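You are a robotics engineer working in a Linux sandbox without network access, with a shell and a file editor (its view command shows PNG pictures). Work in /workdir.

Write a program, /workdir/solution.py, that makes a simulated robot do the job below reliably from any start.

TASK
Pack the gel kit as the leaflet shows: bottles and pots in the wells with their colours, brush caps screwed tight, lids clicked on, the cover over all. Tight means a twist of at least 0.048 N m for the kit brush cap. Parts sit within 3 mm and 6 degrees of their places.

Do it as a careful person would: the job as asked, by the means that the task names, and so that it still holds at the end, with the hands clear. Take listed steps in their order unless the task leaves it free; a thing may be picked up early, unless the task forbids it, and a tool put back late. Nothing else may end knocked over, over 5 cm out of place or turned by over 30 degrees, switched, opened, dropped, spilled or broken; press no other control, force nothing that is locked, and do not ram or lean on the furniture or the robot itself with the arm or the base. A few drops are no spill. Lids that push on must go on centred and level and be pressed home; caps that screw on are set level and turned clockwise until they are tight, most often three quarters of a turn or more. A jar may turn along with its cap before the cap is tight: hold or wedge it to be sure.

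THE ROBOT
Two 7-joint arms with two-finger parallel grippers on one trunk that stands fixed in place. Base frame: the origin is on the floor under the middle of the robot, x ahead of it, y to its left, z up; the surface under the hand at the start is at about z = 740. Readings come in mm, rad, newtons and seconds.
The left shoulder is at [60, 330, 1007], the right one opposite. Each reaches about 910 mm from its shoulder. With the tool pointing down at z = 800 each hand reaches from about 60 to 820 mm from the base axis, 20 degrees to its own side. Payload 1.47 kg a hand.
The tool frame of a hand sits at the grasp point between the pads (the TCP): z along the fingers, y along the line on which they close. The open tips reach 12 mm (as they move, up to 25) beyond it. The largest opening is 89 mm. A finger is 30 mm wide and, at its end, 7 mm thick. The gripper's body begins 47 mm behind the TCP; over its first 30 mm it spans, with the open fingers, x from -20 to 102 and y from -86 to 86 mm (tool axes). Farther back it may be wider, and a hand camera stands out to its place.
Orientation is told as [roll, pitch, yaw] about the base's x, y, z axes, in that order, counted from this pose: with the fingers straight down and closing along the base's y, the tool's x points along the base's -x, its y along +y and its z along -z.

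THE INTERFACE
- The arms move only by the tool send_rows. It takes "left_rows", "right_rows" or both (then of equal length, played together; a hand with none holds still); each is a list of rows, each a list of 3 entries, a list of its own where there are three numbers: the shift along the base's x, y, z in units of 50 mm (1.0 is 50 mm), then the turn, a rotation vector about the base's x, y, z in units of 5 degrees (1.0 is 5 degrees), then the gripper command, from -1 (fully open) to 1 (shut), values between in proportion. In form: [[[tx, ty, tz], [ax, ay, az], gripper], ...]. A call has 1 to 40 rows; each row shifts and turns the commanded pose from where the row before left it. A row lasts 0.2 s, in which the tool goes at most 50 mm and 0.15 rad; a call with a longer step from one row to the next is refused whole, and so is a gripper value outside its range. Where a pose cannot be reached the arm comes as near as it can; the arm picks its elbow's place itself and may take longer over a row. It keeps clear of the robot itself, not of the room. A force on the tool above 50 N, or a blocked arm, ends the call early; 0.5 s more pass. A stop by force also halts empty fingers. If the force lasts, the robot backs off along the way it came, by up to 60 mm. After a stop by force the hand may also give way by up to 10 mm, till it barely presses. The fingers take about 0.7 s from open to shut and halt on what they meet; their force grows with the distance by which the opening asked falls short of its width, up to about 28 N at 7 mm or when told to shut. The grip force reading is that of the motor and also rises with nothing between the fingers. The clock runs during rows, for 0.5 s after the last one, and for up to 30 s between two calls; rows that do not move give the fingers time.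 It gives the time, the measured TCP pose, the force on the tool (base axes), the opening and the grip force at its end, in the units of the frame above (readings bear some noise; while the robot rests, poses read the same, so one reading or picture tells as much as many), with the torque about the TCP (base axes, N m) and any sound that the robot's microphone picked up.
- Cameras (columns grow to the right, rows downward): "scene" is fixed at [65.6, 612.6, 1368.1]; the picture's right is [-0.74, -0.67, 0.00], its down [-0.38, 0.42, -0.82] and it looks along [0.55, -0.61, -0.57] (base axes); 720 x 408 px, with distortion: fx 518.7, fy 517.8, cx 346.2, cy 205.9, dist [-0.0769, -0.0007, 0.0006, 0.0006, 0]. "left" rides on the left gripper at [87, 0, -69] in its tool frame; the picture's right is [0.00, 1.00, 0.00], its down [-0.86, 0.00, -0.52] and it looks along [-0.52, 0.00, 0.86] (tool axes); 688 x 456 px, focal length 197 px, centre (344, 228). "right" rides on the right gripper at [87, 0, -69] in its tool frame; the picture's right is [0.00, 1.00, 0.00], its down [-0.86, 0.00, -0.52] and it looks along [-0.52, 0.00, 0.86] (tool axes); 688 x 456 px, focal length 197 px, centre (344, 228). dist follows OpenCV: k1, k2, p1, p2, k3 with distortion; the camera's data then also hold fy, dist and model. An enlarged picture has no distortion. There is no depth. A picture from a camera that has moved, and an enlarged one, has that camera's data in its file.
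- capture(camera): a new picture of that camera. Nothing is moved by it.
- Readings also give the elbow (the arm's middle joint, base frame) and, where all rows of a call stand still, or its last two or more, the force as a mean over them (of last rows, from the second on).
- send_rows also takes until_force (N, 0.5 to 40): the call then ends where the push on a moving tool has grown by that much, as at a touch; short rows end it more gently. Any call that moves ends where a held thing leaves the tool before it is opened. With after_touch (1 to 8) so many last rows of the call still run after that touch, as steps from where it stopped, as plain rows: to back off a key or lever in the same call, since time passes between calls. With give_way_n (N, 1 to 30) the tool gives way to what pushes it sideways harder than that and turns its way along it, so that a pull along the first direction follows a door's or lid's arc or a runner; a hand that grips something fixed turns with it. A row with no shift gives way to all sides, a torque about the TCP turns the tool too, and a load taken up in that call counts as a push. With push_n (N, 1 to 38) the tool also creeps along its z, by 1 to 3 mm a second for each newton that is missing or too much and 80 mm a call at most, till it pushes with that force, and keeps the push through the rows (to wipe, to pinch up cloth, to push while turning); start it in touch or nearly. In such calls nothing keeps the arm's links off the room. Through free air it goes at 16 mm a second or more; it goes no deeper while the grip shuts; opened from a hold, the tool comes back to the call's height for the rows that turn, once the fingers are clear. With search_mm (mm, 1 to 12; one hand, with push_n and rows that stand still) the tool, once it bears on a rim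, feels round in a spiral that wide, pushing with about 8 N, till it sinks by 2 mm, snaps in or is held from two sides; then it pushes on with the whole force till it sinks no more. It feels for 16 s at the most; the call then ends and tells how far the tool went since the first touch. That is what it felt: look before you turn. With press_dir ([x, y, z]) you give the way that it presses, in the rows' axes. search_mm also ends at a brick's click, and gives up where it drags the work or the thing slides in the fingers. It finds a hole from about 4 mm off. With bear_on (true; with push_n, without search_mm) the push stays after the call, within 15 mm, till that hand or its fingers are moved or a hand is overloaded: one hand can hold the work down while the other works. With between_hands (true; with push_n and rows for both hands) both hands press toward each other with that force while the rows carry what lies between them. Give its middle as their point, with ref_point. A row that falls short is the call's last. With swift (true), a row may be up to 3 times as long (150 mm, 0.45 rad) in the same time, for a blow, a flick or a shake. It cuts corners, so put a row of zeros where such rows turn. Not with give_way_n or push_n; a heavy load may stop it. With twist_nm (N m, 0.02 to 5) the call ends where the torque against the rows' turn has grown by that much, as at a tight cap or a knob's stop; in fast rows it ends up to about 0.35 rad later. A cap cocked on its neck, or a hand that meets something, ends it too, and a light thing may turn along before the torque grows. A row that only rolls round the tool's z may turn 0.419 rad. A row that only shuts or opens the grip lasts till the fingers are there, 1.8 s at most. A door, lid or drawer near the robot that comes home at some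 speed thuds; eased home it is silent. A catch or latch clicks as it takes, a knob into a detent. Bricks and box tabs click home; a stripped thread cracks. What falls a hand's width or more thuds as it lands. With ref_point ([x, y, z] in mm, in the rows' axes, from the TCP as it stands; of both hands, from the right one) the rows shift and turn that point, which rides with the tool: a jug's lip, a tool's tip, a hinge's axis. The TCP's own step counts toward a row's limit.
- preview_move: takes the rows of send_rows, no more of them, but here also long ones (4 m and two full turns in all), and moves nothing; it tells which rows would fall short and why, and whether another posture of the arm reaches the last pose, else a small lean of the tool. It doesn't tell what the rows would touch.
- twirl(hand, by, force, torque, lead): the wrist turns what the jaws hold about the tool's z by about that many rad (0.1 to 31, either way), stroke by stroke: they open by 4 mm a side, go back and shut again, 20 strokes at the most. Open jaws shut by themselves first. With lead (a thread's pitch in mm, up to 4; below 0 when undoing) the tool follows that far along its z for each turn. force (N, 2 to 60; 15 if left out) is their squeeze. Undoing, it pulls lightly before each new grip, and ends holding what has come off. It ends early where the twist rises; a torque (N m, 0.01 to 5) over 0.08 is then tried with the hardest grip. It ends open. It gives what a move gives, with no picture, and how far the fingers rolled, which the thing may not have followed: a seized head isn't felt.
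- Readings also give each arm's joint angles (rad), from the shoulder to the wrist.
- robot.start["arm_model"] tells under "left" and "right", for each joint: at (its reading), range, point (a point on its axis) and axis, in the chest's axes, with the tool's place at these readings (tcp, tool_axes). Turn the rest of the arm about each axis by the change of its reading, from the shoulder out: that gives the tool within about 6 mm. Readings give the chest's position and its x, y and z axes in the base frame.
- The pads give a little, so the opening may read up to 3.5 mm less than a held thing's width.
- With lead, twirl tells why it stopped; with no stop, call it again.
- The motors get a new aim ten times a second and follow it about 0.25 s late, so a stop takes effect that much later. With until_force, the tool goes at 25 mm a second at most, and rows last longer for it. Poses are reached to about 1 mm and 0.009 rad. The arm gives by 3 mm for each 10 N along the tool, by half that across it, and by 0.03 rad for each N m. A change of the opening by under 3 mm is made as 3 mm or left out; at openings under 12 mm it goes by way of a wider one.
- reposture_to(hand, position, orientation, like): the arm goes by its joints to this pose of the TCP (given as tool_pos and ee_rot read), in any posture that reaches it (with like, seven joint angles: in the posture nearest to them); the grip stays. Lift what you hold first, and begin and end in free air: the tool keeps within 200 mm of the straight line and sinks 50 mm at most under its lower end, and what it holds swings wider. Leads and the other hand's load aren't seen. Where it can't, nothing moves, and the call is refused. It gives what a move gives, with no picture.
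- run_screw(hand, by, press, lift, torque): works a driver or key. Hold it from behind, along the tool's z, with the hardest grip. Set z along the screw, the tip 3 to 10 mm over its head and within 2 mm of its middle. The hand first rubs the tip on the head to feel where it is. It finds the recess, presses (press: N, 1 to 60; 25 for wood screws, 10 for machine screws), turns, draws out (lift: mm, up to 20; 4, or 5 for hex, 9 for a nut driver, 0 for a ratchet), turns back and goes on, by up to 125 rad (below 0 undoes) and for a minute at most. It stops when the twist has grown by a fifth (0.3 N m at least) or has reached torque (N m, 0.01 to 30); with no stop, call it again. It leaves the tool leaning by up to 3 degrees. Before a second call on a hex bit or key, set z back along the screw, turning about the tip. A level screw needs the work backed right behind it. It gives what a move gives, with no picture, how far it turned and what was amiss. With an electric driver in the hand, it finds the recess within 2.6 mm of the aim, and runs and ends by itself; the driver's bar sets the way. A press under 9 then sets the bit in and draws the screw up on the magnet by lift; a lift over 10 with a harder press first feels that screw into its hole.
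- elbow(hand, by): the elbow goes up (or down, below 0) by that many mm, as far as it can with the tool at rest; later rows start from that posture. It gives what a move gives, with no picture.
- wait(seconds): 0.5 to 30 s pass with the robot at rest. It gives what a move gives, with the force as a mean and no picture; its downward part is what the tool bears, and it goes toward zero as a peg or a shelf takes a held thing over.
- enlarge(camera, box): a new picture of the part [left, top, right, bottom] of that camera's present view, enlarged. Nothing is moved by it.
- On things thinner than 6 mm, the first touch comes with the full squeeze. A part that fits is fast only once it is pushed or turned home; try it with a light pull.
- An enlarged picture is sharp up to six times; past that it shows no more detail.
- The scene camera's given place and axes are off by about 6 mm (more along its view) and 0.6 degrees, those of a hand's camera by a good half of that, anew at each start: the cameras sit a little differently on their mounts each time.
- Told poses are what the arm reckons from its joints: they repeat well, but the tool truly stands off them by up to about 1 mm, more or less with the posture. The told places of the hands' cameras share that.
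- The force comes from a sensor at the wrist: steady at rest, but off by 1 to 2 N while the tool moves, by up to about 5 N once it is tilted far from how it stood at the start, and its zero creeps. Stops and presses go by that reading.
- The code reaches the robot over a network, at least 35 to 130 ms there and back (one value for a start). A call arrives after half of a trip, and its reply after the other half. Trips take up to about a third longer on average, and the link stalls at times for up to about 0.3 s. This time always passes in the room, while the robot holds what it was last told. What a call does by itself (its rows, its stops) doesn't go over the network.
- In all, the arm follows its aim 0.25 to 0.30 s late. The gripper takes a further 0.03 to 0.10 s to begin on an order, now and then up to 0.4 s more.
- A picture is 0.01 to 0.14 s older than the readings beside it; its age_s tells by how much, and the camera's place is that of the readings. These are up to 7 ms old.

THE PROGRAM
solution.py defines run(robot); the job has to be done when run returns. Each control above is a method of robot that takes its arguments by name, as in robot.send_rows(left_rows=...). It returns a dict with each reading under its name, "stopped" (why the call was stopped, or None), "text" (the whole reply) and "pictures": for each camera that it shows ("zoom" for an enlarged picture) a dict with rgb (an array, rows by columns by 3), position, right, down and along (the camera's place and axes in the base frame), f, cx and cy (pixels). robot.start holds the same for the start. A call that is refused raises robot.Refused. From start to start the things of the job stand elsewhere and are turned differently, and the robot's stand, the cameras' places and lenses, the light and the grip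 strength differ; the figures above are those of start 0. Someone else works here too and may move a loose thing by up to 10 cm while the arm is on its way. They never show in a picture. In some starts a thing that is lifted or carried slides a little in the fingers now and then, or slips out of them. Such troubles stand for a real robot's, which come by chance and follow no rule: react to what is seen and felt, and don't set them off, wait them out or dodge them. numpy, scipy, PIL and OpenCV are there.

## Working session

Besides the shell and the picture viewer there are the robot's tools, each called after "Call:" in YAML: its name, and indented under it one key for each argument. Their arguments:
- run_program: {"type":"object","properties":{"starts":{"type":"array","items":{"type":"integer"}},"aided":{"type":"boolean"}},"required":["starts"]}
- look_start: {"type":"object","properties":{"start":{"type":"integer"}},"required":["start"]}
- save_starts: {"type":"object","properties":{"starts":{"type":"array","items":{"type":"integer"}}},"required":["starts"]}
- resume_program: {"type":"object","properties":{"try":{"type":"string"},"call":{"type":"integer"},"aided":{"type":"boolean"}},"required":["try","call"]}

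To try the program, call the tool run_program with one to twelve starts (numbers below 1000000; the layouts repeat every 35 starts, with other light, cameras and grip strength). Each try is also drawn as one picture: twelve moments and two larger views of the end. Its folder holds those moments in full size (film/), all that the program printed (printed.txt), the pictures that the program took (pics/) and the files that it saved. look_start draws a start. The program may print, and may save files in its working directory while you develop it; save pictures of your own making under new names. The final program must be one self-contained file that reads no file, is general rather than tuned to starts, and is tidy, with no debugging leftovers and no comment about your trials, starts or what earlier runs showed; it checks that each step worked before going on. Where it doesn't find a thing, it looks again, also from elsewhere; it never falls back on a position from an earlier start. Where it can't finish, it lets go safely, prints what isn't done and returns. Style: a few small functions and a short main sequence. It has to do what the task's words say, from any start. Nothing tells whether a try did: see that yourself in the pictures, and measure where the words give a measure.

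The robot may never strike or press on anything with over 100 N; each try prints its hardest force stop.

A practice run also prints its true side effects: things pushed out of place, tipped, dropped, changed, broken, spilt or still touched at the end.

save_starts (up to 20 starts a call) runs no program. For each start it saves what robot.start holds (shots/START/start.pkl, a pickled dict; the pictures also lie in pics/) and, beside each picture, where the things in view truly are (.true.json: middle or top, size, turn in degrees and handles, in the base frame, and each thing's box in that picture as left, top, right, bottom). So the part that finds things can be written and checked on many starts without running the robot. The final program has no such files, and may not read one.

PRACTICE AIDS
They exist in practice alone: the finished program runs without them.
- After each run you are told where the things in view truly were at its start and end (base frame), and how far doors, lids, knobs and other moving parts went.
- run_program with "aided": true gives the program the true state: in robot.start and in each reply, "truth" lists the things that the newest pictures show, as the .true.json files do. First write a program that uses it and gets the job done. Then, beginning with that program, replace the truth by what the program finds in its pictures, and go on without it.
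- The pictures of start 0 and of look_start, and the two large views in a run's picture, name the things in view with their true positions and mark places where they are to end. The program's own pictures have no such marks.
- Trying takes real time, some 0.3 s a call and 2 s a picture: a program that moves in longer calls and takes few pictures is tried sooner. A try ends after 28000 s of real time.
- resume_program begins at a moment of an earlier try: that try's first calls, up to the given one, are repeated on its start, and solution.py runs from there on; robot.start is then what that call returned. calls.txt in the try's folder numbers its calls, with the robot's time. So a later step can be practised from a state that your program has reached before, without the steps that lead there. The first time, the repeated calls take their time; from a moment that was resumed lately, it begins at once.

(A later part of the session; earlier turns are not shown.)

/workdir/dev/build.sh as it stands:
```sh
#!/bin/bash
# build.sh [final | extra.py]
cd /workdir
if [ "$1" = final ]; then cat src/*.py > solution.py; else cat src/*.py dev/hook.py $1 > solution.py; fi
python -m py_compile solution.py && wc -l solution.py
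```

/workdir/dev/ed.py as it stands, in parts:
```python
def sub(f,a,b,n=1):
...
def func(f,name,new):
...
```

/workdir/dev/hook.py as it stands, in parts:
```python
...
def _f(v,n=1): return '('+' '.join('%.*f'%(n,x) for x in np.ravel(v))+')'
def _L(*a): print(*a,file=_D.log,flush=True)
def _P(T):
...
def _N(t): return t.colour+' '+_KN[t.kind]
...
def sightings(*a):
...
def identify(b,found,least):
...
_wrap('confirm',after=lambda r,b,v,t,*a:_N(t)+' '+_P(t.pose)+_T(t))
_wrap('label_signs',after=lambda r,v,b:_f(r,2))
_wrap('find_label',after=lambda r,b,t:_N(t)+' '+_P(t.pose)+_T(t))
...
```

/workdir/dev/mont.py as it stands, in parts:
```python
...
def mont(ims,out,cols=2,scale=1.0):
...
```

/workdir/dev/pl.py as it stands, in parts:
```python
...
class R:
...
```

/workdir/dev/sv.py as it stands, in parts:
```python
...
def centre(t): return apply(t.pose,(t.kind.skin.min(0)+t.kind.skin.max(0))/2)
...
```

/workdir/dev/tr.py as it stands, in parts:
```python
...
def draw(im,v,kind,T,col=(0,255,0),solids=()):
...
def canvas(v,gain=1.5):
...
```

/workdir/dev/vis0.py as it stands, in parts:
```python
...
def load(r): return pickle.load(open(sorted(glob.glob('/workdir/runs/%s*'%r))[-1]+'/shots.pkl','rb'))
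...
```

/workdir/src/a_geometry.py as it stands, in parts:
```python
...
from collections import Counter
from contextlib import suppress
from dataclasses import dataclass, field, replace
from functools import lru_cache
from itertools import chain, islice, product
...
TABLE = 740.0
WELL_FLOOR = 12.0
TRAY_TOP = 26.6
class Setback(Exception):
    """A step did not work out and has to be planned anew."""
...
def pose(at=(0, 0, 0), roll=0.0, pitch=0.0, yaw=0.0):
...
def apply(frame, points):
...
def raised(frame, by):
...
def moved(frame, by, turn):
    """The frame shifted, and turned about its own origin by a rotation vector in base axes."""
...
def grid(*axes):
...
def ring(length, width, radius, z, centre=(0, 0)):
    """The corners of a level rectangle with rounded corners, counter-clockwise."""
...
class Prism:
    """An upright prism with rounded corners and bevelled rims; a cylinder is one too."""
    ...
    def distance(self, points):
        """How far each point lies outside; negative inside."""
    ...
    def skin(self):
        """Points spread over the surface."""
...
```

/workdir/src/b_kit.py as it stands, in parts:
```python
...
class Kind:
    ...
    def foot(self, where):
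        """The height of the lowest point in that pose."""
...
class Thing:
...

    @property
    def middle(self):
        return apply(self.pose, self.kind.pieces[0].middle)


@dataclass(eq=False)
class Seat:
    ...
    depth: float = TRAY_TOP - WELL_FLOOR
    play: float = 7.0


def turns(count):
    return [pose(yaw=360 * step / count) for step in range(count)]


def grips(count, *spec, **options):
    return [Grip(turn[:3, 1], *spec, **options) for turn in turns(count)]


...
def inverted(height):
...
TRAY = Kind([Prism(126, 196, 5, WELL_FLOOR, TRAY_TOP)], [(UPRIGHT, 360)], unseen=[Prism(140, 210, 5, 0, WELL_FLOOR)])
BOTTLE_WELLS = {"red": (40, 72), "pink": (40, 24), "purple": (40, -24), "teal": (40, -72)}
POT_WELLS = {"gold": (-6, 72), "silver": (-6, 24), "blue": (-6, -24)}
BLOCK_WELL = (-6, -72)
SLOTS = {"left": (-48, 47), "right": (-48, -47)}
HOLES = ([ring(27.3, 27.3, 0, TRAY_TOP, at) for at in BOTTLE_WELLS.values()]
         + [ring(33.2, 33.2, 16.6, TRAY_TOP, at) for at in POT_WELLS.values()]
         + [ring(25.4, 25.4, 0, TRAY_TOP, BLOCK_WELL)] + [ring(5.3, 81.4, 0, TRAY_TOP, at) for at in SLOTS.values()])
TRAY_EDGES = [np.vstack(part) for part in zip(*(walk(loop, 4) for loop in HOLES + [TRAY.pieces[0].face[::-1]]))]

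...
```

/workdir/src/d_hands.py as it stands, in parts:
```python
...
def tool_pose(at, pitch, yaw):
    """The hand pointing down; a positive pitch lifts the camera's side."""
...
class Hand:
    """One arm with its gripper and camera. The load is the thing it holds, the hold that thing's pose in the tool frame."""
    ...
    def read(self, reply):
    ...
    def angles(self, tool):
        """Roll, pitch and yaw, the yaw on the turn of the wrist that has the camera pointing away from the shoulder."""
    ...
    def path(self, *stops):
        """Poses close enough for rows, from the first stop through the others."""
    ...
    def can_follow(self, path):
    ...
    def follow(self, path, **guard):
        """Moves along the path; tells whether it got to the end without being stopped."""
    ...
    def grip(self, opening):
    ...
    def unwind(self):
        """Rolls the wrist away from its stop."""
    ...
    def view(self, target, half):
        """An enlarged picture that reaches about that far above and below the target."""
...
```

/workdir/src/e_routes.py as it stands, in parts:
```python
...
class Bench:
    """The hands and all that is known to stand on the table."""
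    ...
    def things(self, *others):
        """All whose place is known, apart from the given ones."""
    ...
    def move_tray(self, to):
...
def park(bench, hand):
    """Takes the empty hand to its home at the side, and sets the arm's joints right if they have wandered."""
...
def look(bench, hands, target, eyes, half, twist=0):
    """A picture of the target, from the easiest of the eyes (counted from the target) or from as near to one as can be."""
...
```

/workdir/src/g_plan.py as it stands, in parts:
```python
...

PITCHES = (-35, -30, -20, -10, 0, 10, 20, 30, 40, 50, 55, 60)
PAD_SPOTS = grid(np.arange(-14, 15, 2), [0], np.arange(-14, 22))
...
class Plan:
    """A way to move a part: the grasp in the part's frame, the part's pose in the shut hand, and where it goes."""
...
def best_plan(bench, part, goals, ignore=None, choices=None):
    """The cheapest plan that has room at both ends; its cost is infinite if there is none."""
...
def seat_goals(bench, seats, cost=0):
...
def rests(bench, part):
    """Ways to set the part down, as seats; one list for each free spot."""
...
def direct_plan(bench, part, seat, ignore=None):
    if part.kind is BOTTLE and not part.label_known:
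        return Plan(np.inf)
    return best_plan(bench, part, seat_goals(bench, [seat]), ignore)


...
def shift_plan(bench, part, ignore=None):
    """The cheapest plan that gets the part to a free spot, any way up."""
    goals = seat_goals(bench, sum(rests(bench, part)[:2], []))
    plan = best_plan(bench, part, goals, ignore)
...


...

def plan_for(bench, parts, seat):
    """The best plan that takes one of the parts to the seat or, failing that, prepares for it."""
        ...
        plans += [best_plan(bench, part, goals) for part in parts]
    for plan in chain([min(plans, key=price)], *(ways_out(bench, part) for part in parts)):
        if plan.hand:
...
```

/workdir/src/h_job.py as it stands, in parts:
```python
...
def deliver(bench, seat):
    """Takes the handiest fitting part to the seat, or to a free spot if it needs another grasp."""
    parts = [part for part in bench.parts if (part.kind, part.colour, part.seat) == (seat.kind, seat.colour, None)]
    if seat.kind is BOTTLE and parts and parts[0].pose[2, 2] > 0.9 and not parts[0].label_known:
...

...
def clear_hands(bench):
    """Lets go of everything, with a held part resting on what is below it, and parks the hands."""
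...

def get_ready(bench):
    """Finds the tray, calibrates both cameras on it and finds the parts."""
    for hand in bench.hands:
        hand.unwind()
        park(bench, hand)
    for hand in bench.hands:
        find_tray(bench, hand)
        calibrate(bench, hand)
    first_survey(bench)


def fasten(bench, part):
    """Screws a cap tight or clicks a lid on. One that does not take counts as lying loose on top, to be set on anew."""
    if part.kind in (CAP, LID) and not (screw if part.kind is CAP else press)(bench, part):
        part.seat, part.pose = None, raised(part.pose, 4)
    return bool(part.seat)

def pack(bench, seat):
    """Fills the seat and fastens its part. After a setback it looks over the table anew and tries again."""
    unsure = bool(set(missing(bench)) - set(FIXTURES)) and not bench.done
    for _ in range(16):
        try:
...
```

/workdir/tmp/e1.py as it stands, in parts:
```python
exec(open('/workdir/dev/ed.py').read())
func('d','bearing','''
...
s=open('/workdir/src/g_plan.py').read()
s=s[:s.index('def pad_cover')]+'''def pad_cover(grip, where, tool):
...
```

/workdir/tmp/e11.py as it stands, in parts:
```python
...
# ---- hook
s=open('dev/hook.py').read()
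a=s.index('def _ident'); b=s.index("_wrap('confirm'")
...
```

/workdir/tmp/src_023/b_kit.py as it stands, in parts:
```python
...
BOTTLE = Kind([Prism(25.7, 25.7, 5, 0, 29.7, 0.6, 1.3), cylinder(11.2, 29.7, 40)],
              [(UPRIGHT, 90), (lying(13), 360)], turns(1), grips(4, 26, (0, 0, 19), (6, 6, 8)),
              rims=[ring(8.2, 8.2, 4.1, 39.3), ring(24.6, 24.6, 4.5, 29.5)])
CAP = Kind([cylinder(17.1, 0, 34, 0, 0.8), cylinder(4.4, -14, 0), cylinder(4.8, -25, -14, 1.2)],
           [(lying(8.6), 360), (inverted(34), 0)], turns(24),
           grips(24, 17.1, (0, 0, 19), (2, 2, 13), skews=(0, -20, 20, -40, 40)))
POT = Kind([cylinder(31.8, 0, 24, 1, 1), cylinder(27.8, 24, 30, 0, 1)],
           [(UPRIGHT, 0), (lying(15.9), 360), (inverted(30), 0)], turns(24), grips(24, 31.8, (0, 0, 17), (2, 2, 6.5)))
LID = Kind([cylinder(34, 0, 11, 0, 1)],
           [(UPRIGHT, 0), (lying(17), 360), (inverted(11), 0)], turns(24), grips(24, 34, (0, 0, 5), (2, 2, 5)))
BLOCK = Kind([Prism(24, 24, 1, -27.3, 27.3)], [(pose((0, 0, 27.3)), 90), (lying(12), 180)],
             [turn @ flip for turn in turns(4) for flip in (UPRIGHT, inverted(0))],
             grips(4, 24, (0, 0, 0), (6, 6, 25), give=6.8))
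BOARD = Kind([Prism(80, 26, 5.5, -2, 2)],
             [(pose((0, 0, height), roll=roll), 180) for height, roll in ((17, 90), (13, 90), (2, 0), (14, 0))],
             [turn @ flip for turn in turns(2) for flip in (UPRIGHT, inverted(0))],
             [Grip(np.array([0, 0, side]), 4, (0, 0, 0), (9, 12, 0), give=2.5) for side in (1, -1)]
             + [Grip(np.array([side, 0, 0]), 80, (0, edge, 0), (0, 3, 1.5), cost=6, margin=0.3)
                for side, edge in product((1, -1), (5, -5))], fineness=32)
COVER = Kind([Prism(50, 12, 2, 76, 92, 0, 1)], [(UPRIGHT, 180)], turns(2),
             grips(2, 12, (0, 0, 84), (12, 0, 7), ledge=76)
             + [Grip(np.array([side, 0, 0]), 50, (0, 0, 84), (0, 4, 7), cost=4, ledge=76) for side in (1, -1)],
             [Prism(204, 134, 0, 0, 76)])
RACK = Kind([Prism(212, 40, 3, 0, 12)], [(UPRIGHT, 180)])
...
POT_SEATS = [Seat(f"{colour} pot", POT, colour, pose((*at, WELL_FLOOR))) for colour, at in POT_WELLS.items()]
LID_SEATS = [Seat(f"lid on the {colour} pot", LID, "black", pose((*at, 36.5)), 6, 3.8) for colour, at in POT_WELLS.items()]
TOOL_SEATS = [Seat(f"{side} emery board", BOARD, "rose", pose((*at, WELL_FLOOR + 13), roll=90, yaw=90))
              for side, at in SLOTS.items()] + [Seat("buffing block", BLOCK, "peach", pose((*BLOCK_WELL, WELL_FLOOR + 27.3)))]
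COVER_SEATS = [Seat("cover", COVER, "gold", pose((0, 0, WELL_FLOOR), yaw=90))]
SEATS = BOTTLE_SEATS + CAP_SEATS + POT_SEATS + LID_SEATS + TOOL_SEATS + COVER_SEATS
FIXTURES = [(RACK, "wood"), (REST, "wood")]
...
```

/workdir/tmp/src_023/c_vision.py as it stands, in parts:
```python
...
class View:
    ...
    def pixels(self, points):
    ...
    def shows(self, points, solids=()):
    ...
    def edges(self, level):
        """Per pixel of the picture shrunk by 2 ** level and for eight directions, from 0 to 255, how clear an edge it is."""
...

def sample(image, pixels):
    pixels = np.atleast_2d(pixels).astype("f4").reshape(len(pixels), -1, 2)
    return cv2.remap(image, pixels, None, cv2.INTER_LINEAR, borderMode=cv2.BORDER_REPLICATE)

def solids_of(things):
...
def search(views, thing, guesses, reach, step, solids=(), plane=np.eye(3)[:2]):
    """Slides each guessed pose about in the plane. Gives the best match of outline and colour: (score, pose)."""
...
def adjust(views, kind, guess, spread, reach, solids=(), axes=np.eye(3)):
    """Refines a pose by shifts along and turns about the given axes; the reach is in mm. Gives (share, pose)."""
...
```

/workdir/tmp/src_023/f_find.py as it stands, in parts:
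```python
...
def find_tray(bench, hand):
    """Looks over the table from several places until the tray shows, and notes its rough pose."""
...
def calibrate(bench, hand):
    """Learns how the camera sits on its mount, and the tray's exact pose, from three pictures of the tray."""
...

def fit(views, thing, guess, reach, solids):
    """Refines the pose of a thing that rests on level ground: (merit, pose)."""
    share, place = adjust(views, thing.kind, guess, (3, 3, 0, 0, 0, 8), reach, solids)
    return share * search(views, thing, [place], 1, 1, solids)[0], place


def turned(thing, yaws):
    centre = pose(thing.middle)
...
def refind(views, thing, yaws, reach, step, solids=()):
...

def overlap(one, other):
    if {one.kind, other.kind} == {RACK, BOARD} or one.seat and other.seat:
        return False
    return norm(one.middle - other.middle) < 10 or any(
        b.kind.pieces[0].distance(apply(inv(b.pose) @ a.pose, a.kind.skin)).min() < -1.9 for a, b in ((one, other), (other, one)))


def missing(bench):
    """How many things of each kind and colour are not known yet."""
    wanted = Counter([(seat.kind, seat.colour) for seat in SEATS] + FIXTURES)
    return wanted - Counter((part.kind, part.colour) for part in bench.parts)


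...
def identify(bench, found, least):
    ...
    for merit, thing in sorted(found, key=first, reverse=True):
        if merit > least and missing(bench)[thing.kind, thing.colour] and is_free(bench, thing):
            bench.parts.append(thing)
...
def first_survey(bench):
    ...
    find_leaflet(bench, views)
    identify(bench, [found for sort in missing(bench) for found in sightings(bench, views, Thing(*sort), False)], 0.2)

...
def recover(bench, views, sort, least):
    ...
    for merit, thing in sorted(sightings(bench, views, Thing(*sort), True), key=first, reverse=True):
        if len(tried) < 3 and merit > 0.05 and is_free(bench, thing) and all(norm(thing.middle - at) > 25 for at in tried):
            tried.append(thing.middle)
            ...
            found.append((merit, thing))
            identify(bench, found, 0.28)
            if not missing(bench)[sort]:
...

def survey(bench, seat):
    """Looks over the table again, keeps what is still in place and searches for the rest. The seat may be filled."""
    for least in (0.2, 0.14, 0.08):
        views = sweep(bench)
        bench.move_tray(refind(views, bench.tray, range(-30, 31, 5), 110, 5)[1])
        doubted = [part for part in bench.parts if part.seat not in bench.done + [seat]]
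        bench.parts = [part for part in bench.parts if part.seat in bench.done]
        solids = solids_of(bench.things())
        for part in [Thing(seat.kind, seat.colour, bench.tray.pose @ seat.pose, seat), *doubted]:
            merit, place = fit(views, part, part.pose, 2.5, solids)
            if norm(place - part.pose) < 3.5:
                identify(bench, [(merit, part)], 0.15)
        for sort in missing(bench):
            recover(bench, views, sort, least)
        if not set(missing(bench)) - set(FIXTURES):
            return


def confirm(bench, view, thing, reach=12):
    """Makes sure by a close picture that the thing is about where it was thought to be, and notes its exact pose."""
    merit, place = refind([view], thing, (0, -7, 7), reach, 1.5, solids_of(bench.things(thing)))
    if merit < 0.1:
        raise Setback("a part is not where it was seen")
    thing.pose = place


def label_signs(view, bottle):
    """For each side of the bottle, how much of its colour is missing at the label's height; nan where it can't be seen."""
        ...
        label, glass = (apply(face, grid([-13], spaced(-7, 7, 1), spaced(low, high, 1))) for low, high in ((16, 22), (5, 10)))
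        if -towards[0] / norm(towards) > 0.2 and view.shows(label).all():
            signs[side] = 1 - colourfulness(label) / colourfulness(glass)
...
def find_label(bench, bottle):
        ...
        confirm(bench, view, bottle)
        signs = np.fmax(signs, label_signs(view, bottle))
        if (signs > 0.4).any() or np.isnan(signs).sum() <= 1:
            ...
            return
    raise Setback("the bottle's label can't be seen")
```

```bash
cd /workdir; cat > tmp/e2.py <<'E'
exec(open('/workdir/dev/ed.py').read())
sub('b','''    @property
    def middle(self):''','''    @property
    def sort(self):
        return self.kind, self.colour

    @property
    def middle(self):''')
sub('b','''    play: float = 7.0
''','''    play: float = 7.0

    @property
    def sort(self):
        return self.kind, self.colour

    def filled(self, tray):
        """A part as it would sit here."""
        return Thing(self.kind, self.colour, tray.pose @ self.pose, self)
''')
func('f','overlap','''
def overlap(one, other):
    """Whether two things would stand in each other. Seated parts and the boards in their rack do so by right."""
    racked = {one.kind, other.kind} == {RACK, BOARD} and max(one.middle[2], other.middle[2]) > TABLE + 13.5
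    if racked or one.seat and other.seat:
        return False
    return norm(one.middle - other.middle) < 10 or any(
        b.kind.pieces[0].distance(apply(inv(b.pose) @ a.pose, a.kind.skin)).min() < -min(0.95 * b.kind.pieces[0].half.min(), 4)
        for a, b in ((one, other), (other, one)))
''')
func('f','missing','''
def missing(bench):
    """How many things of each kind and colour are not known yet."""
    return Counter([seat.sort for seat in SEATS] + FIXTURES) - Counter(part.sort for part in bench.parts)
''')
sub('f','missing(bench)[thing.kind, thing.colour]','missing(bench)[thing.sort]')
sub('f','Thing(*sort), False)], 0.2)','Thing(*sort), False)], 0.12)')
func('f','inspect','''
def tumbled(bench, views, thing):
    """Fits of a thing that may lean on something or sit in a well: (merit, thing)."""
    kind, solids = thing.kind, solids_of(bench.things())
    spins = [0] if len(kind.twins) > 8 else range(0, 180 if kind is BOARD else 90, 30)
    for tilt in range(0, 181, 20):
        guesses = [pose(thing.middle, 0, tilt, yaw) @ pose(yaw=spin) @ pose(-kind.pieces[0].middle)
                   for yaw in range(0, 360, 20) for spin in spins]
        rough = search(views, thing, guesses, 15, 3, solids, np.eye(3))[1]
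        share, place = adjust(views, kind, rough, (3, 3, 3, 10, 10, 10), 4, solids)
        if TABLE - 2 < kind.foot(place) < TABLE + TRAY_TOP + 25:
            yield 0.7 * share * search(views, thing, [place], 1, 1, solids)[0], replace(thing, pose=place)


def hollowness(view, lid):
    """How much darker the lid's upper side is just within the rim than on it."""
    top = pose(lid.middle) @ pose((0, 0, 5.5))
    on_rim, within = (np.log(sample(view.image, view.pixels(apply(top, ring(2 * radius, 2 * radius, radius, 0)))).mean(2) + 4)
                      for radius in (15.3, 12.5))
    return np.mean(on_rim - within)


def inspect(bench, thing):
    """Looks closely from two sides at a thing that may lie any way up: (merit, thing)."""
    views = [look(bench, bench.hands, thing.middle, [(x, side, 200) for x in (-70, 0, 70)], thing.kind.size + 35)
             for side in (95, -95)]
    return best_sighting(bench, views, thing)


def best_sighting(bench, views, thing):
    """What close pictures tell of the thing's pose: (merit, thing). A lid's outline doesn't tell which side is up."""
    def best(found):
        return max([(0, thing)] + [(merit, other) for merit, other in found
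                                   if norm(other.middle - thing.middle) < 30 and is_free(bench, other)], key=first)

    resting = best(sightings(bench, views, thing, True))
    merit, thing = best([resting, *(tumbled(bench, views, resting[1]) if thing.kind.grips else ())])
    if thing.kind is LID and abs(thing.pose[2, 2]) > 0.8:
        if (np.mean([hollowness(view, thing) for view in views]) > 0.1) == (thing.pose[2, 2] > 0):
            thing.pose = thing.pose @ inverted(11)
    return merit, thing
''')
sub('f',"and merit > 0.05 and","and merit > least / 3 and")
sub('f',"identify(bench, found, 0.28)","identify(bench, found, 0.15)")
func('f','survey','''
def survey(bench, seat):
    """Looks over the table again, keeps what is still in place and searches for the rest. The seat may be filled."""
    for least in (0.12, 0.09, 0.06):
        views = sweep(bench)
        bench.move_tray(refind(views, bench.tray, range(-30, 31, 5), 110, 5)[1])
        doubted = [part for part in bench.parts if part.seat not in bench.done + [seat]]
        bench.parts = [part for part in bench.parts if part.seat in bench.done]
        solids = solids_of(bench.things())
        for part in [seat.filled(bench.tray), *doubted]:
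            merit, place = fit(views, part, part.pose, 2.5, solids)
            if norm(place - part.pose) < (3.5 if part.seat else 6):
                identify(bench, [(merit, part)], 0.15 if part.seat else 0.1)
        for sort in missing(bench):
            recover(bench, views, sort, least)
        if any(part.sort == seat.sort and part.seat not in bench.done for part in bench.parts):
            return
''')
func('f','confirm','''
def confirm(bench, view, thing, reach=12):
    """Makes sure by a close picture that the thing is about where it was thought to be, and notes its exact pose."""
    solids = solids_of(bench.things(thing))
    merit, place = refind([view], thing, (0, -7, 7), reach, 1.5, solids)
    thing.pose = place
    if merit < 0.1 or thing.kind is CAP and fit([view], thing, turned(thing, [180])[0], 2, solids)[0] > 1.2 * merit:
        raise Setback("a part is not where it was seen")
''')
sub('f','def label_signs(view, bottle):','def label_signs(view, bottle, solids):')
sub('f','view.shows(label).all():','view.shows(np.vstack([label, glass]), solids).mean() > 0.8:')
sub('f','label_signs(view, bottle))','label_signs(view, bottle, solids_of(bench.things(bottle))))')
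sub('f','''            return
    raise Setback("the bottle's label can't be seen")''','''            return''')
sub('g','''    if part.kind is BOTTLE and not part.label_known:
        return Plan(np.inf)''','''    """The best plan straight to the seat. A leaning part, or a bottle whose label has not been seen, has none."""
    if 0.05 < abs(part.pose[2, 2]) < 0.998 or part.kind is BOTTLE and not part.label_known:
        return Plan(np.inf)''')
sub('g','PITCHES = (-35, -30, -20, -10, 0, 10, 20, 30, 40, 50, 55, 60)','PITCHES = (-35, -30, -20, -10, 0, 10, 20, 30, 35, 40, 45, 50, 55, 60)')
sub('g','''def plan_for(''','''def gets_shut_in(bench, part):
    """Whether the parts that go into the tray before this one would keep the hands from it."""
    turn = max(index for index, seat in enumerate(SEATS) if seat.sort == part.sort)
    later = copy(bench)
    later.parts = [seat.filled(bench.tray) for seat in SEATS[:turn]] + [other for other in bench.parts if other.sort in FIXTURES]
    return not best_plan(later, part, seat_goals(bench, chain(*rests(bench, part)[:1]))).hand


def precautions(bench):
    """Plans that bring forward, while the tray is still empty, what could not be reached later."""
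    for part in bench.parts if not bench.done else ():
        if part.kind in (CAP, POT, LID, BLOCK) and gets_shut_in(bench, part):
            yield shift_plan(bench, part)


def plan_for(''')
sub('g','chain([min(plans, key=price)], *','chain(precautions(bench), [min(plans, key=price)], *')
sub('g','sum(rests(bench, part)[:2], [])','chain(*rests(bench, part)[:2])')
sub('a','from contextlib import suppress\n','from contextlib import suppress\nfrom copy import copy\n')
sub('h','if (part.kind, part.colour, part.seat) == (seat.kind, seat.colour, None)]','if part.sort == seat.sort and not part.seat]')
func('h','get_ready','''
def get_ready(bench):
    """Finds the tray, calibrates both cameras on it and finds the parts."""
    for hand in bench.hands:
        hand.unwind()
        park(bench, hand)
    for _ in range(4):
        try:
            for hand in bench.hands:
                find_tray(bench, hand)
                calibrate(bench, hand)
            return first_survey(bench)
        except Setback as setback:
            print(f"Looking again: {setback}")
    raise Setback("the table can't be made out")
''')
sub('h','for _ in range(16):','for _ in range(20):')
sub('dev/hook.py',"lambda r,v,b:_f(r,2)","lambda r,*a:_f(r,2)")
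E
python tmp/e2.py; cat > tmp/i1.py <<'E'
# offline inspect: i1.py RUN:firstview ...
exec(open('/workdir/dev/sv.py').read())
ims=[]
for a in sys.argv[1:]:
    name,i=a.split(':'); r=Run(name); e=[e for e in r.events if e.get('inspect') and e['views'][0]==int(i)][0]
    b=Bench(R()); th=r.things(e['views'][0]); b.tray.pose,b.leaflet.pose=th[0].pose,th[1].pose; b.parts=th[2:]
    views=[r.view(j) for j in e['views']]; truth=[t for j in e['views'] for t in r.meta[j]['truth'] or []]
    t0=time.time(); m,t=best_sighting(b,views,Thing(NK[e['kind']],e['colour'],e['guess']))
    tr=min(truth,key=lambda x:norm(centre(t)-x['centre']))
    tb=max([x for x,_ in tumbled(b,views,t)],default=0)
    print(a,e['kind'],'was %.2f now %.2f tumble %.2f'%(e['score'],m,tb),'tilt %.0f'%np.degrees(np.arccos(t.pose[2,2].clip(-1,1))),'| truth',tr['name'],centre(t)-tr['centre'],tr['tilt'],'%.0fs'%(time.time()-t0),[round(hollowness(v,t),2) for v in views] if t.kind is LID else '',flush=True)
    for v in views: im=canvas(v); draw(im,v,t.kind,t.pose); ims.append(im)
mont(ims,'/workdir/tmp/a.png',6,0.4)
E
python tmp/i1.py 023_start4:1446 023_start4:1506 023_start4:1756 023_start4:1239 023_start4:1289 023_start6:541 023_start4:326 023_start4:956 023_start4:162 023_start4:1245 023_start4:899 022_start3:114
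```

```text
023_start4:1446 pot was 0.08 now 0.10 tumble 0.11 tilt 135 | truth silver glitter pot [-4.61  2.56 -4.8 ] 66 12s 
023_start4:1506 pot was 0.08 now 0.11 tumble 0.12 tilt 162 | truth silver glitter pot [-4.57  0.92 -4.43] 66 11s 
023_start4:1756 pot was 0.07 now 0.10 tumble 0.11 tilt 98 | truth silver glitter pot [-4.66  2.49 -3.56] 66 10s 
023_start4:1239 pot was 0.14 now 0.29 tumble 0.21 tilt 0 | truth gold glitter pot [0.49 1.64 0.  ] 0 10s 
023_start4:1289 pot was 0.27 now 0.27 tumble 0.21 tilt 0 | truth gold glitter pot [ 0.27  1.18 -0.  ] 0 10s 
023_start6:541 lid was 0.59 now 0.59 tumble 0.48 tilt 0 | truth kit brush cap [  8.5  -61.37  -2.5 ] 90 10s [np.float32(-0.05), np.float32(0.0)]
023_start4:326 bottle was 0.20 now 0.20 tumble 0.12 tilt 90 | truth purple kit bottle [-1.66 -0.66  0.  ] 90 43s 
023_start4:956 cap was 0.19 now 0.19 tumble 0.23 tilt 90 | truth kit brush cap [-1.45  2.27 -0.31] 90 12s 
023_start4:162 bottle was 0.05 now 0.09 tumble 0.09 tilt 174 | truth red kit bottle [  0.92 -43.11 -13.45] 0 34s 
023_start4:1245 pot was 0.05 now 0.10 tumble 0.11 tilt 157 | truth red kit bottle [-46.39  -2.54 -14.04] 0 8s 
023_start4:899 cap was 0.03 now 0.03 tumble 0.00 tilt 90 | truth clear kit cover [-371.08  181.11  -37.31] 0 13s 
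022_start3:114 cap was 0.05 now 0.05 tumble 0.04 tilt 90 | truth silver glitter pot [11.4  -3.89 -6.31] 0 13s 
```

View /workdir/tmp/a.png

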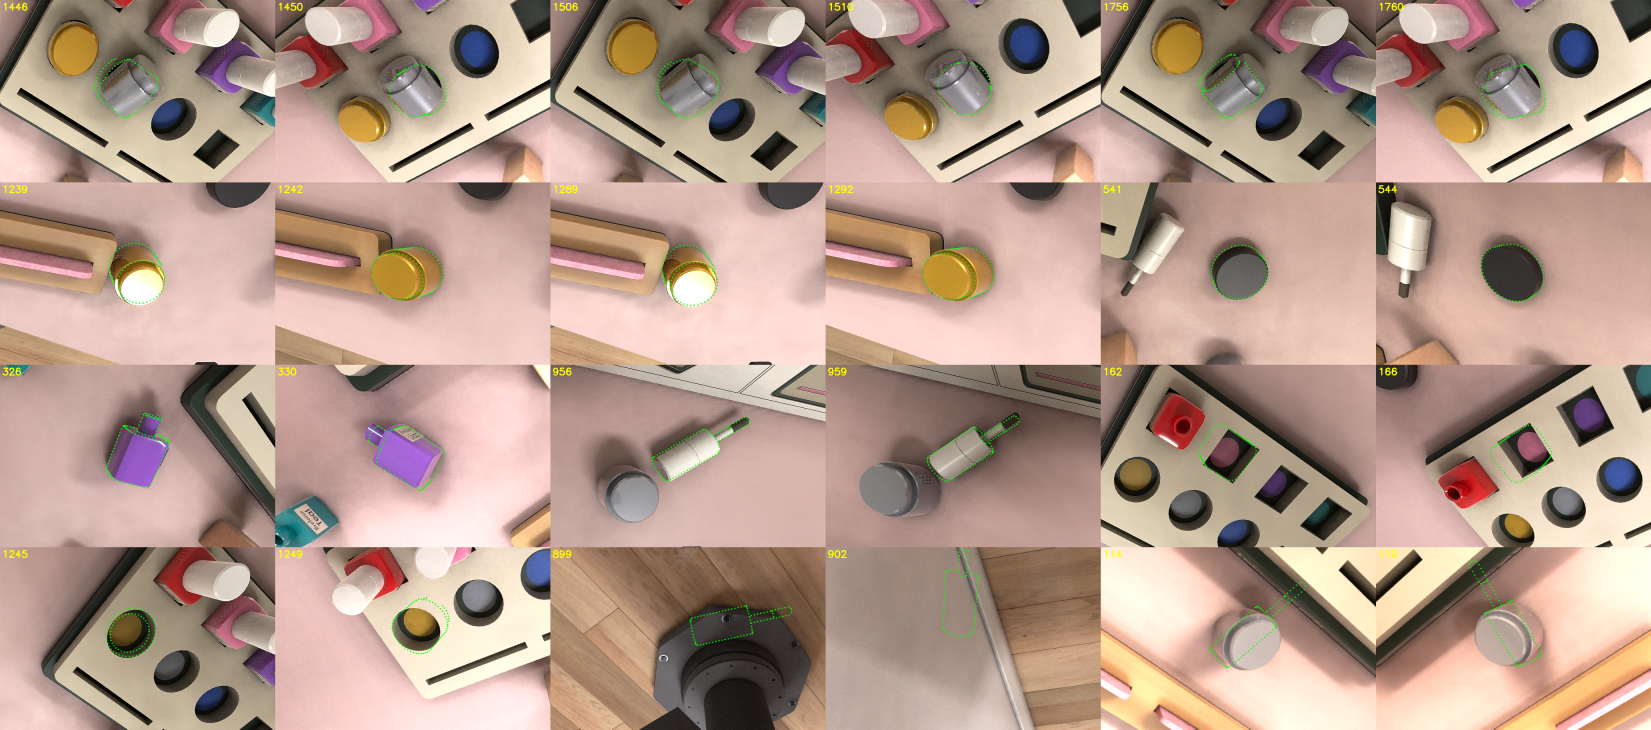

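```bash
cd /workdir; cat > tmp/e3.py <<'E'
exec(open('/workdir/dev/ed.py').read())
func('f','fit','''
def fit(views, thing, guess, reach, solids):
    """Refines the pose of a thing that rests at a known height, which several pictures may see a little off: (merit, pose)."""
    share, place = adjust(views, thing.kind, guess, (3, 3, 0.5 * (len(views) > 1), 0, 0, 8), reach, solids)
    height = place[2, 3] - guess[2, 3]
    return share * search(views, thing, [place], 1, 1, solids)[0] / (1 + (height / 5) ** 4), raised(place, -height)
''')
sub('f',"if thing.kind.grips else ())])","if thing.kind.grips and resting[0] < 0.2 else ())])")
sub('f',"guesses, 15, 3, solids, np.eye(3))","guesses, 12, 3, solids, np.eye(3))")
E
python tmp/e3.py; python tmp/i1.py 023_start4:1446 023_start4:1239 023_start4:1289 023_start6:541 023_start4:326 023_start4:154 023_start4:451 023_start4:956 023_start4:1374 023_start4:162 023_start4:1245; timeout 300 python dev/sv.py 022_start3 023_start4 023_start5; cat tmp/mc0.txt
```

```text
023_start4:1446 pot was 0.08 now 0.12 tumble 0.12 tilt 61 | truth silver glitter pot [-0.6  -0.04 -0.35] 66 7s 
023_start4:1239 pot was 0.14 now 0.29 tumble 0.20 tilt 0 | truth gold glitter pot [0.44 1.67 0.  ] 0 4s 
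023_start4:1289 pot was 0.27 now 0.27 tumble 0.20 tilt 0 | truth gold glitter pot [0.24 1.21 0.  ] 0 4s 
023_start6:541 lid was 0.59 now 0.63 tumble 0.48 tilt 0 | truth kit brush cap [  8.52 -61.31  -2.5 ] 90 3s [np.float32(-0.06), np.float32(0.0)]
023_start4:326 bottle was 0.20 now 0.20 tumble 0.11 tilt 90 | truth purple kit bottle [-1.67 -0.45 -0.  ] 90 13s 
023_start4:154 bottle was 0.18 now 0.19 tumble 0.13 tilt 0 | truth pink kit bottle [ 0.28 -0.36  0.  ] 0 28s 
023_start4:451 bottle was 0.22 now 0.22 tumble 0.17 tilt 0 | truth purple kit bottle [ 0.27 -0.23  0.  ] 0 16s 
023_start4:956 cap was 0.19 now 0.41 tumble 0.29 tilt 90 | truth kit brush cap [-1.65  2.66 -0.31] 90 5s 
023_start4:1374 pot was 0.21 now 0.21 tumble 0.15 tilt 0 | truth silver glitter pot [-1.05  0.82  0.  ] 0 5s 
023_start4:162 bottle was 0.05 now 0.08 tumble 0.08 tilt 175 | truth red kit bottle [ -0.3  -53.02  -9.19] 0 25s 
023_start4:1245 pot was 0.05 now 0.09 tumble 0.12 tilt 180 | truth red kit bottle [-46.68   4.32  -8.76] 0 8s 
022_start3 | 21s | blo 30/7 | boa 20,14/0 | pinbot 45/0 | purbot 43/0 | redbot 26/0 | teabot 25/0 | cap 37,28,26,24/4 | cov 70/6 | lid 34,31,31/9 | golpot 31/3 | blupot 31/0 | silpot 18/2 | rac 27/13 | res 31/10 | 
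023_start4 | 18s | blo 41/11 | boa 23,23/15 | purbot 55/0 | teabot 52/0 | redbot 44/0 | pinbot 34/0 | cap 32,27,27,21/4 | cov 71/3 | lid 52,45,44/9 | golpot 45/1 | blupot 36/0 | silpot 26/6 | rac 25/12 | res 34/10 | 
023_start5 | 22s | blo 65/11 | boa 24,22/0 | redbot 40/0 | teabot 27/0 | purbot 22/0 | pinbot 20/0 | cap 50,41,41,26/7 | cov 25/3 | lid 75,73,48/9 | silpot 40/11 | blupot 35/0 | golpot 30/1 | rac 27/11 | res 65/9 | 
2037 L 11 ('board', 1) rel [-118.   13.    2.] abs [463. 112.] y-160 legs 1 FAIL right emery board: no part for it is in sight and in re
2062 L 17 ('board', 1) rel [-38. -70.  29.] abs [ 391. -170.] y-127 legs 1 FAIL right emery board: no part for it is in sight and in re
2085 L 8 ('pot', 2) rel [120.  48.  18.] abs [849.  -3.] y-23 legs 1 FAIL blue pot: no part for it is in sight and in reach [arra
```

```bash
cd /workdir; cat > tmp/e4.py <<'E'
exec(open('/workdir/dev/ed.py').read())
sub('f','''        share, place = adjust(views, kind, rough, (3, 3, 3, 10, 10, 10), 4, solids)
''','''        guesses = [moved(rough, (0, 0, 0), turn) for turn in grid(*[(-8, 0, 8)] * 3)]
        rough = search(views, thing, guesses, 4.5, 1.5, solids, np.eye(3))[1]
        share, place = adjust(views, kind, rough, (2, 2, 2, 6, 6, 6), 2, solids)
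''')
E
python tmp/e4.py; python tmp/i1.py 023_start4:1446 023_start4:1506 023_start4:1756 023_start4:1574 023_start4:1627 023_start4:1688 023_start4:1245; pkill -f mc.py; cat tmp/mc0.txt | tail -3
cat > dev/drop2.py <<'E'
# drop injection: each part of the chosen seats is dropped once, some after a tilt
import random as _random
_rng=_random.Random(); _follow=Hand.follow; _pk=pick; _DROP=[False]; _dl=deliver; _seen=set()
def deliver(bench,seat):
    _DROP[0]=seat not in _seen and seat.kind is not COVER; _seen.add(seat); return _dl(bench,seat)
def _fol(self,path,**guard):
    if self.load and _DROP[0] and not guard:
        _DROP[0]=False; h=_rng.uniform(45,90); top=raised(self.pose,h)
        self.follow(self.path(self.pose,top))
        r,p,y=self.angles(top); tilt=_rng.choice([0,45,70]) if self.load.kind in (LID,POT) and p<15 else 0
        end=tool_pose(top[:3,3]+[_rng.uniform(-20,20),_rng.uniform(-20,20),25*(tilt>0)],max(p,tilt),y)
        if tilt and self.can_follow(self.path(top,end)): self.follow(self.path(top,end))
        _L('DROP',_N(self.load),'at',_P(self.pose@self.hold)); self.grip(self.gap+8)
        raise Setback('the part slipped out of the fingers (injected)')
    return _follow(self,path,**guard)
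Hand.follow=_fol
def _main(robot):
    bench=Bench(robot)
    try:
        get_ready(bench)
        for seat in POT_SEATS[1:]+LID_SEATS[1:]+TOOL_SEATS+COVER_SEATS: pack(bench,seat)
    except (Setback,robot.Refused) as reason: print(f"Gave up: {reason}")
    clear_hands(bench); print([s.name for s in bench.done])
E
dev/build.sh dev/drop2.py
```

```text
023_start4:1446 pot was 0.08 now 0.16 tumble 0.12 tilt 68 | truth silver glitter pot [-0.95  0.17  0.23] 66 11s 
023_start4:1506 pot was 0.08 now 0.11 tumble 0.12 tilt 92 | truth silver glitter pot [-4.56  2.83 -6.63] 66 11s 
023_start4:1756 pot was 0.07 now 0.11 tumble 0.12 tilt 93 | truth silver glitter pot [-5.03  3.07 -5.36] 66 12s 
023_start4:1574 pot was 0.08 now 0.15 tumble 0.13 tilt 67 | truth silver glitter pot [-1.04 -1.44 -3.14] 66 11s 
023_start4:1627 pot was 0.10 now 0.13 tumble 0.13 tilt 112 | truth silver glitter pot [-6.3   0.22 -3.13] 66 12s 
023_start4:1688 pot was 0.08 now 0.11 tumble 0.12 tilt 161 | truth silver glitter pot [ -3.92   2.01 -10.08] 66 12s 
023_start4:1245 pot was 0.05 now 0.12 tumble 0.00 tilt 154 | truth red kit bottle [-46.32  -2.92 -12.63] 0 11s 
2062 L 17 ('board', 1) rel [-38. -70.  29.] abs [ 391. -170.] y-127 legs 1 FAIL right emery board: no part for it is in sight and in re
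2085 L 8 ('pot', 2) rel [120.  48.  18.] abs [849.  -3.] y-23 legs 1 FAIL blue pot: no part for it is in sight and in reach [arra
2107 L 8 ('cap', 0) rel [ 186. -234.    9.] abs [ 915. -285.] y67 legs 1 FAIL cap on the purple bottle: no part for it is in sight an
1689 solution.py
```

```bash
cd /workdir; cat > tmp/e5.py <<'E'
exec(open('/workdir/dev/ed.py').read())
s=open('/workdir/src/b_kit.py').read()
a=s.index('HOLES = ('); b=s.index('TRAY_EDGES')
s=s[:a]+'''WELLS = [Prism(*size, WELL_FLOOR, TRAY_TOP, centre=at) for size, places in (
    ((27.3, 27.3, 0), BOTTLE_WELLS.values()), ((33.2, 33.2, 16.6), POT_WELLS.values()),
    ((25.4, 25.4, 0), [BLOCK_WELL]), ((5.3, 81.4, 0), SLOTS.values())) for at in places]
HOLES = [well.face for well in WELLS]
'''+s[b:]
open('/workdir/src/b_kit.py','w').write(s)
sub('f','''        if TABLE - 2 < kind.foot(place) < TABLE + TRAY_TOP + 25:
''','''        skin = apply(inv(bench.tray.pose) @ place, kind.skin)
        walled_in = (TRAY.pieces[0].distance(skin) < -2) & np.all([well.distance(skin) > 2 for well in WELLS], 0)
        if -2 < skin[:, 2].min() < TRAY_TOP + 25 and not walled_in.any():
''')
sub('f','for tilt in range(0, 181, 20):','for tilt in range(0, 181, 15):')
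E
python tmp/e5.py; python tmp/i1.py 023_start4:1446 023_start4:1506 023_start4:1756 023_start4:1574 023_start4:1627 023_start4:1688 023_start4:1245; dev/build.sh dev/drop2.py
```

```text
023_start4:1446 pot was 0.08 now 0.16 tumble 0.15 tilt 68 | truth silver glitter pot [-0.95  0.17  0.23] 66 16s 
023_start4:1506 pot was 0.08 now 0.09 tumble 0.15 tilt 167 | truth silver glitter pot [ -4.11   0.6  -10.53] 66 15s 
023_start4:1756 pot was 0.07 now 0.09 tumble 0.10 tilt 99 | truth silver glitter pot [-3.32  2.54  1.28] 66 14s 
023_start4:1574 pot was 0.08 now 0.09 tumble 0.09 tilt 168 | truth silver glitter pot [ -3.86  -0.62 -14.38] 66 14s 
023_start4:1627 pot was 0.10 now 0.17 tumble 0.09 tilt 63 | truth silver glitter pot [-0.12  0.1   0.96] 66 16s 
023_start4:1688 pot was 0.08 now 0.10 tumble 0.12 tilt 169 | truth silver glitter pot [ -4.02   0.05 -11.87] 66 15s 
023_start4:1245 pot was 0.05 now 0.08 tumble 0.00 tilt 16 | truth red kit bottle [-46.13   2.76  -4.07] 0 12s 
1692 solution.py
```

```bash
cd /workdir; cat > tmp/e6.py <<'E'
exec(open('/workdir/dev/ed.py').read())
func('f','tumbled','''
def could_lean(bench, kind, where):
    """Whether a thing in that pose is near the table or the tray without standing in either."""
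    skin = apply(inv(bench.tray.pose) @ where, kind.skin)
    walled_in = (TRAY.pieces[0].distance(skin) < -3) & np.all([well.distance(skin) > 3 for well in WELLS], 0)
    return -3 < skin[:, 2].min() < TRAY_TOP + 25 and not walled_in.any()


def tumbled(bench, views, thing):
    """Fits of a thing that may lean on something or sit in a well: (merit, thing)."""
    kind, solids = thing.kind, solids_of(bench.things())
    spins = [0] if len(kind.twins) > 8 else range(0, 180 if kind is BOARD else 90, 30)
    rough = [search(views, thing, [pose(thing.middle, 0, tilt, yaw) @ pose(-kind.pieces[0].middle, yaw=spin) for spin in spins],
                    12, 3, solids, np.eye(3)) for tilt, yaw in grid(range(0, 181, 20), range(0, 360, 20))]
    for _, place in sorted((found for found in rough if could_lean(bench, kind, found[1])), key=first)[-15:]:
        guesses = [moved(place, (0, 0, 0), turn) for turn in grid(*[(-8, 0, 8)] * 3)]
        place = search(views, thing, guesses, 4.5, 1.5, solids, np.eye(3))[1]
        share, place = adjust(views, kind, place, (2, 2, 2, 6, 6, 6), 2, solids)
        if could_lean(bench, kind, place):
            yield 0.7 * share * search(views, thing, [place], 1, 1, solids)[0], replace(thing, pose=place)
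''')
sub('f','@ pose(-kind.pieces[0].middle, yaw=spin) for','@ pose(-kind.pieces[0].middle, yaw=spin) for')
E
python tmp/e6.py; python tmp/i1.py 023_start4:1446 023_start4:1506 023_start4:1756 023_start4:1574 023_start4:1627 023_start4:1688 023_start4:1245; dev/build.sh dev/drop2.py
```

```text
023_start4:1446 pot was 0.08 now 0.10 tumble 0.10 tilt 167 | truth silver glitter pot [ -4.2    0.75 -10.43] 66 14s 
023_start4:1506 pot was 0.08 now 0.11 tumble 0.11 tilt 171 | truth silver glitter pot [ -4.32  -0.04 -11.04] 66 14s 
023_start4:1756 pot was 0.07 now 0.10 tumble 0.11 tilt 165 | truth silver glitter pot [ -4.49   0.76 -10.25] 66 14s 
023_start4:1574 pot was 0.08 now 0.10 tumble 0.09 tilt 169 | truth silver glitter pot [ -3.67   0.38 -10.77] 66 15s 
023_start4:1627 pot was 0.10 now 0.12 tumble 0.10 tilt 120 | truth silver glitter pot [-0.68  0.92  2.37] 66 16s 
023_start4:1688 pot was 0.08 now 0.11 tumble 0.11 tilt 169 | truth silver glitter pot [ -4.34   0.29 -10.16] 66 14s 
023_start4:1245 pot was 0.05 now 0.10 tumble 0.11 tilt 14 | truth red kit bottle [-46.86   3.62  -2.94] 0 14s 
1696 solution.py
```

```bash
cd /workdir; cat > tmp/e7.py <<'E'
exec(open('/workdir/dev/ed.py').read())
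sub('c','''

def sample(image''','''
    def overlook(self, loops):
        """Blanks the edges along these closed lines."""
        for level in range(5):
            lines = [((self.pixels(loop) + 0.5) / 2 ** level * 16 - 8).astype("i4") for loop in loops]
            mask = np.ones(self.edges(level).shape[:2], "u1")
            self.edges(level)[:] *= cv2.polylines(mask, lines, True, 0, max(7 >> level, 3), shift=4)[..., None]


def sample(image''')
sub('f','''    resting = best(sightings(bench, views, thing, True))
''','''    resting = best(sightings(bench, views, thing, True))
    for view in views:
        view.overlook([apply(bench.tray.pose, hole) for hole in HOLES])
''')
E
python tmp/e7.py; python tmp/i1.py 023_start4:1446 023_start4:1506 023_start4:1756 023_start4:1574 023_start4:1627 023_start4:1688 023_start4:1245
```

```text
023_start4:1446 pot was 0.08 now 0.08 tumble 0.08 tilt 0 | truth silver glitter pot [-6.23  2.77  6.6 ] 66 16s 
023_start4:1506 pot was 0.08 now 0.08 tumble 0.07 tilt 0 | truth silver glitter pot [-4.73  1.31  6.6 ] 66 17s 
023_start4:1756 pot was 0.07 now 0.08 tumble 0.09 tilt 119 | truth silver glitter pot [0.19 2.   5.09] 66 16s 
023_start4:1574 pot was 0.08 now 0.09 tumble 0.08 tilt 60 | truth silver glitter pot [0.1  0.99 1.9 ] 66 16s 
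023_start4:1627 pot was 0.10 now 0.10 tumble 0.06 tilt 0 | truth silver glitter pot [-6.51  2.61  6.6 ] 66 17s 
023_start4:1688 pot was 0.08 now 0.15 tumble 0.06 tilt 67 | truth silver glitter pot [-1.03 -0.24 -0.49] 66 16s 
023_start4:1245 pot was 0.05 now 0.05 tumble 0.03 tilt 0 | truth kit brush cap [-46.26  11.92  -5.4 ] 0 15s 
```

```bash
cd /workdir; python - <<'E'
exec(open('/workdir/dev/ed.py').read())
sub('f','12, 3, solids, np.eye(3)) for tilt','10, 2, solids, np.eye(3)) for tilt')
sub('f','guesses, 4.5, 1.5, solids, np.eye(3))','guesses, 3, 1, solids, np.eye(3))')
E
python tmp/i1.py 023_start4:1446 023_start4:1506 023_start4:1756 > tmp/o1.txt & python tmp/i1.py 023_start4:1574 023_start4:1627 023_start4:1688 023_start4:1245; wait; cat tmp/o1.txt
```

```text
023_start4:1574 pot was 0.08 now 0.12 tumble 0.15 tilt 59 | truth silver glitter pot [-0.4  -0.37 -0.58] 66 19s 
023_start4:1627 pot was 0.10 now 0.15 tumble 0.10 tilt 67 | truth silver glitter pot [-0.87 -0.37 -0.56] 66 17s 
023_start4:1688 pot was 0.08 now 0.09 tumble 0.14 tilt 177 | truth silver glitter pot [-4.14  0.87 -9.44] 66 16s 
023_start4:1245 pot was 0.05 now 0.05 tumble 0.03 tilt 0 | truth kit brush cap [-46.26  11.92  -5.4 ] 0 16s 
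023_start4:1446 pot was 0.08 now 0.15 tumble 0.14 tilt 60 | truth silver glitter pot [-0.12  0.51  1.63] 66 20s 
023_start4:1506 pot was 0.08 now 0.13 tumble 0.14 tilt 67 | truth silver glitter pot [-1.1  -0.36 -0.32] 66 21s 
023_start4:1756 pot was 0.07 now 0.14 tumble 0.11 tilt 68 | truth silver glitter pot [-1.02 -0.39 -0.3 ] 66 19s 
```

```bash
cd /workdir; dev/build.sh dev/drop2.py
```

```text
1705 solution.py
```

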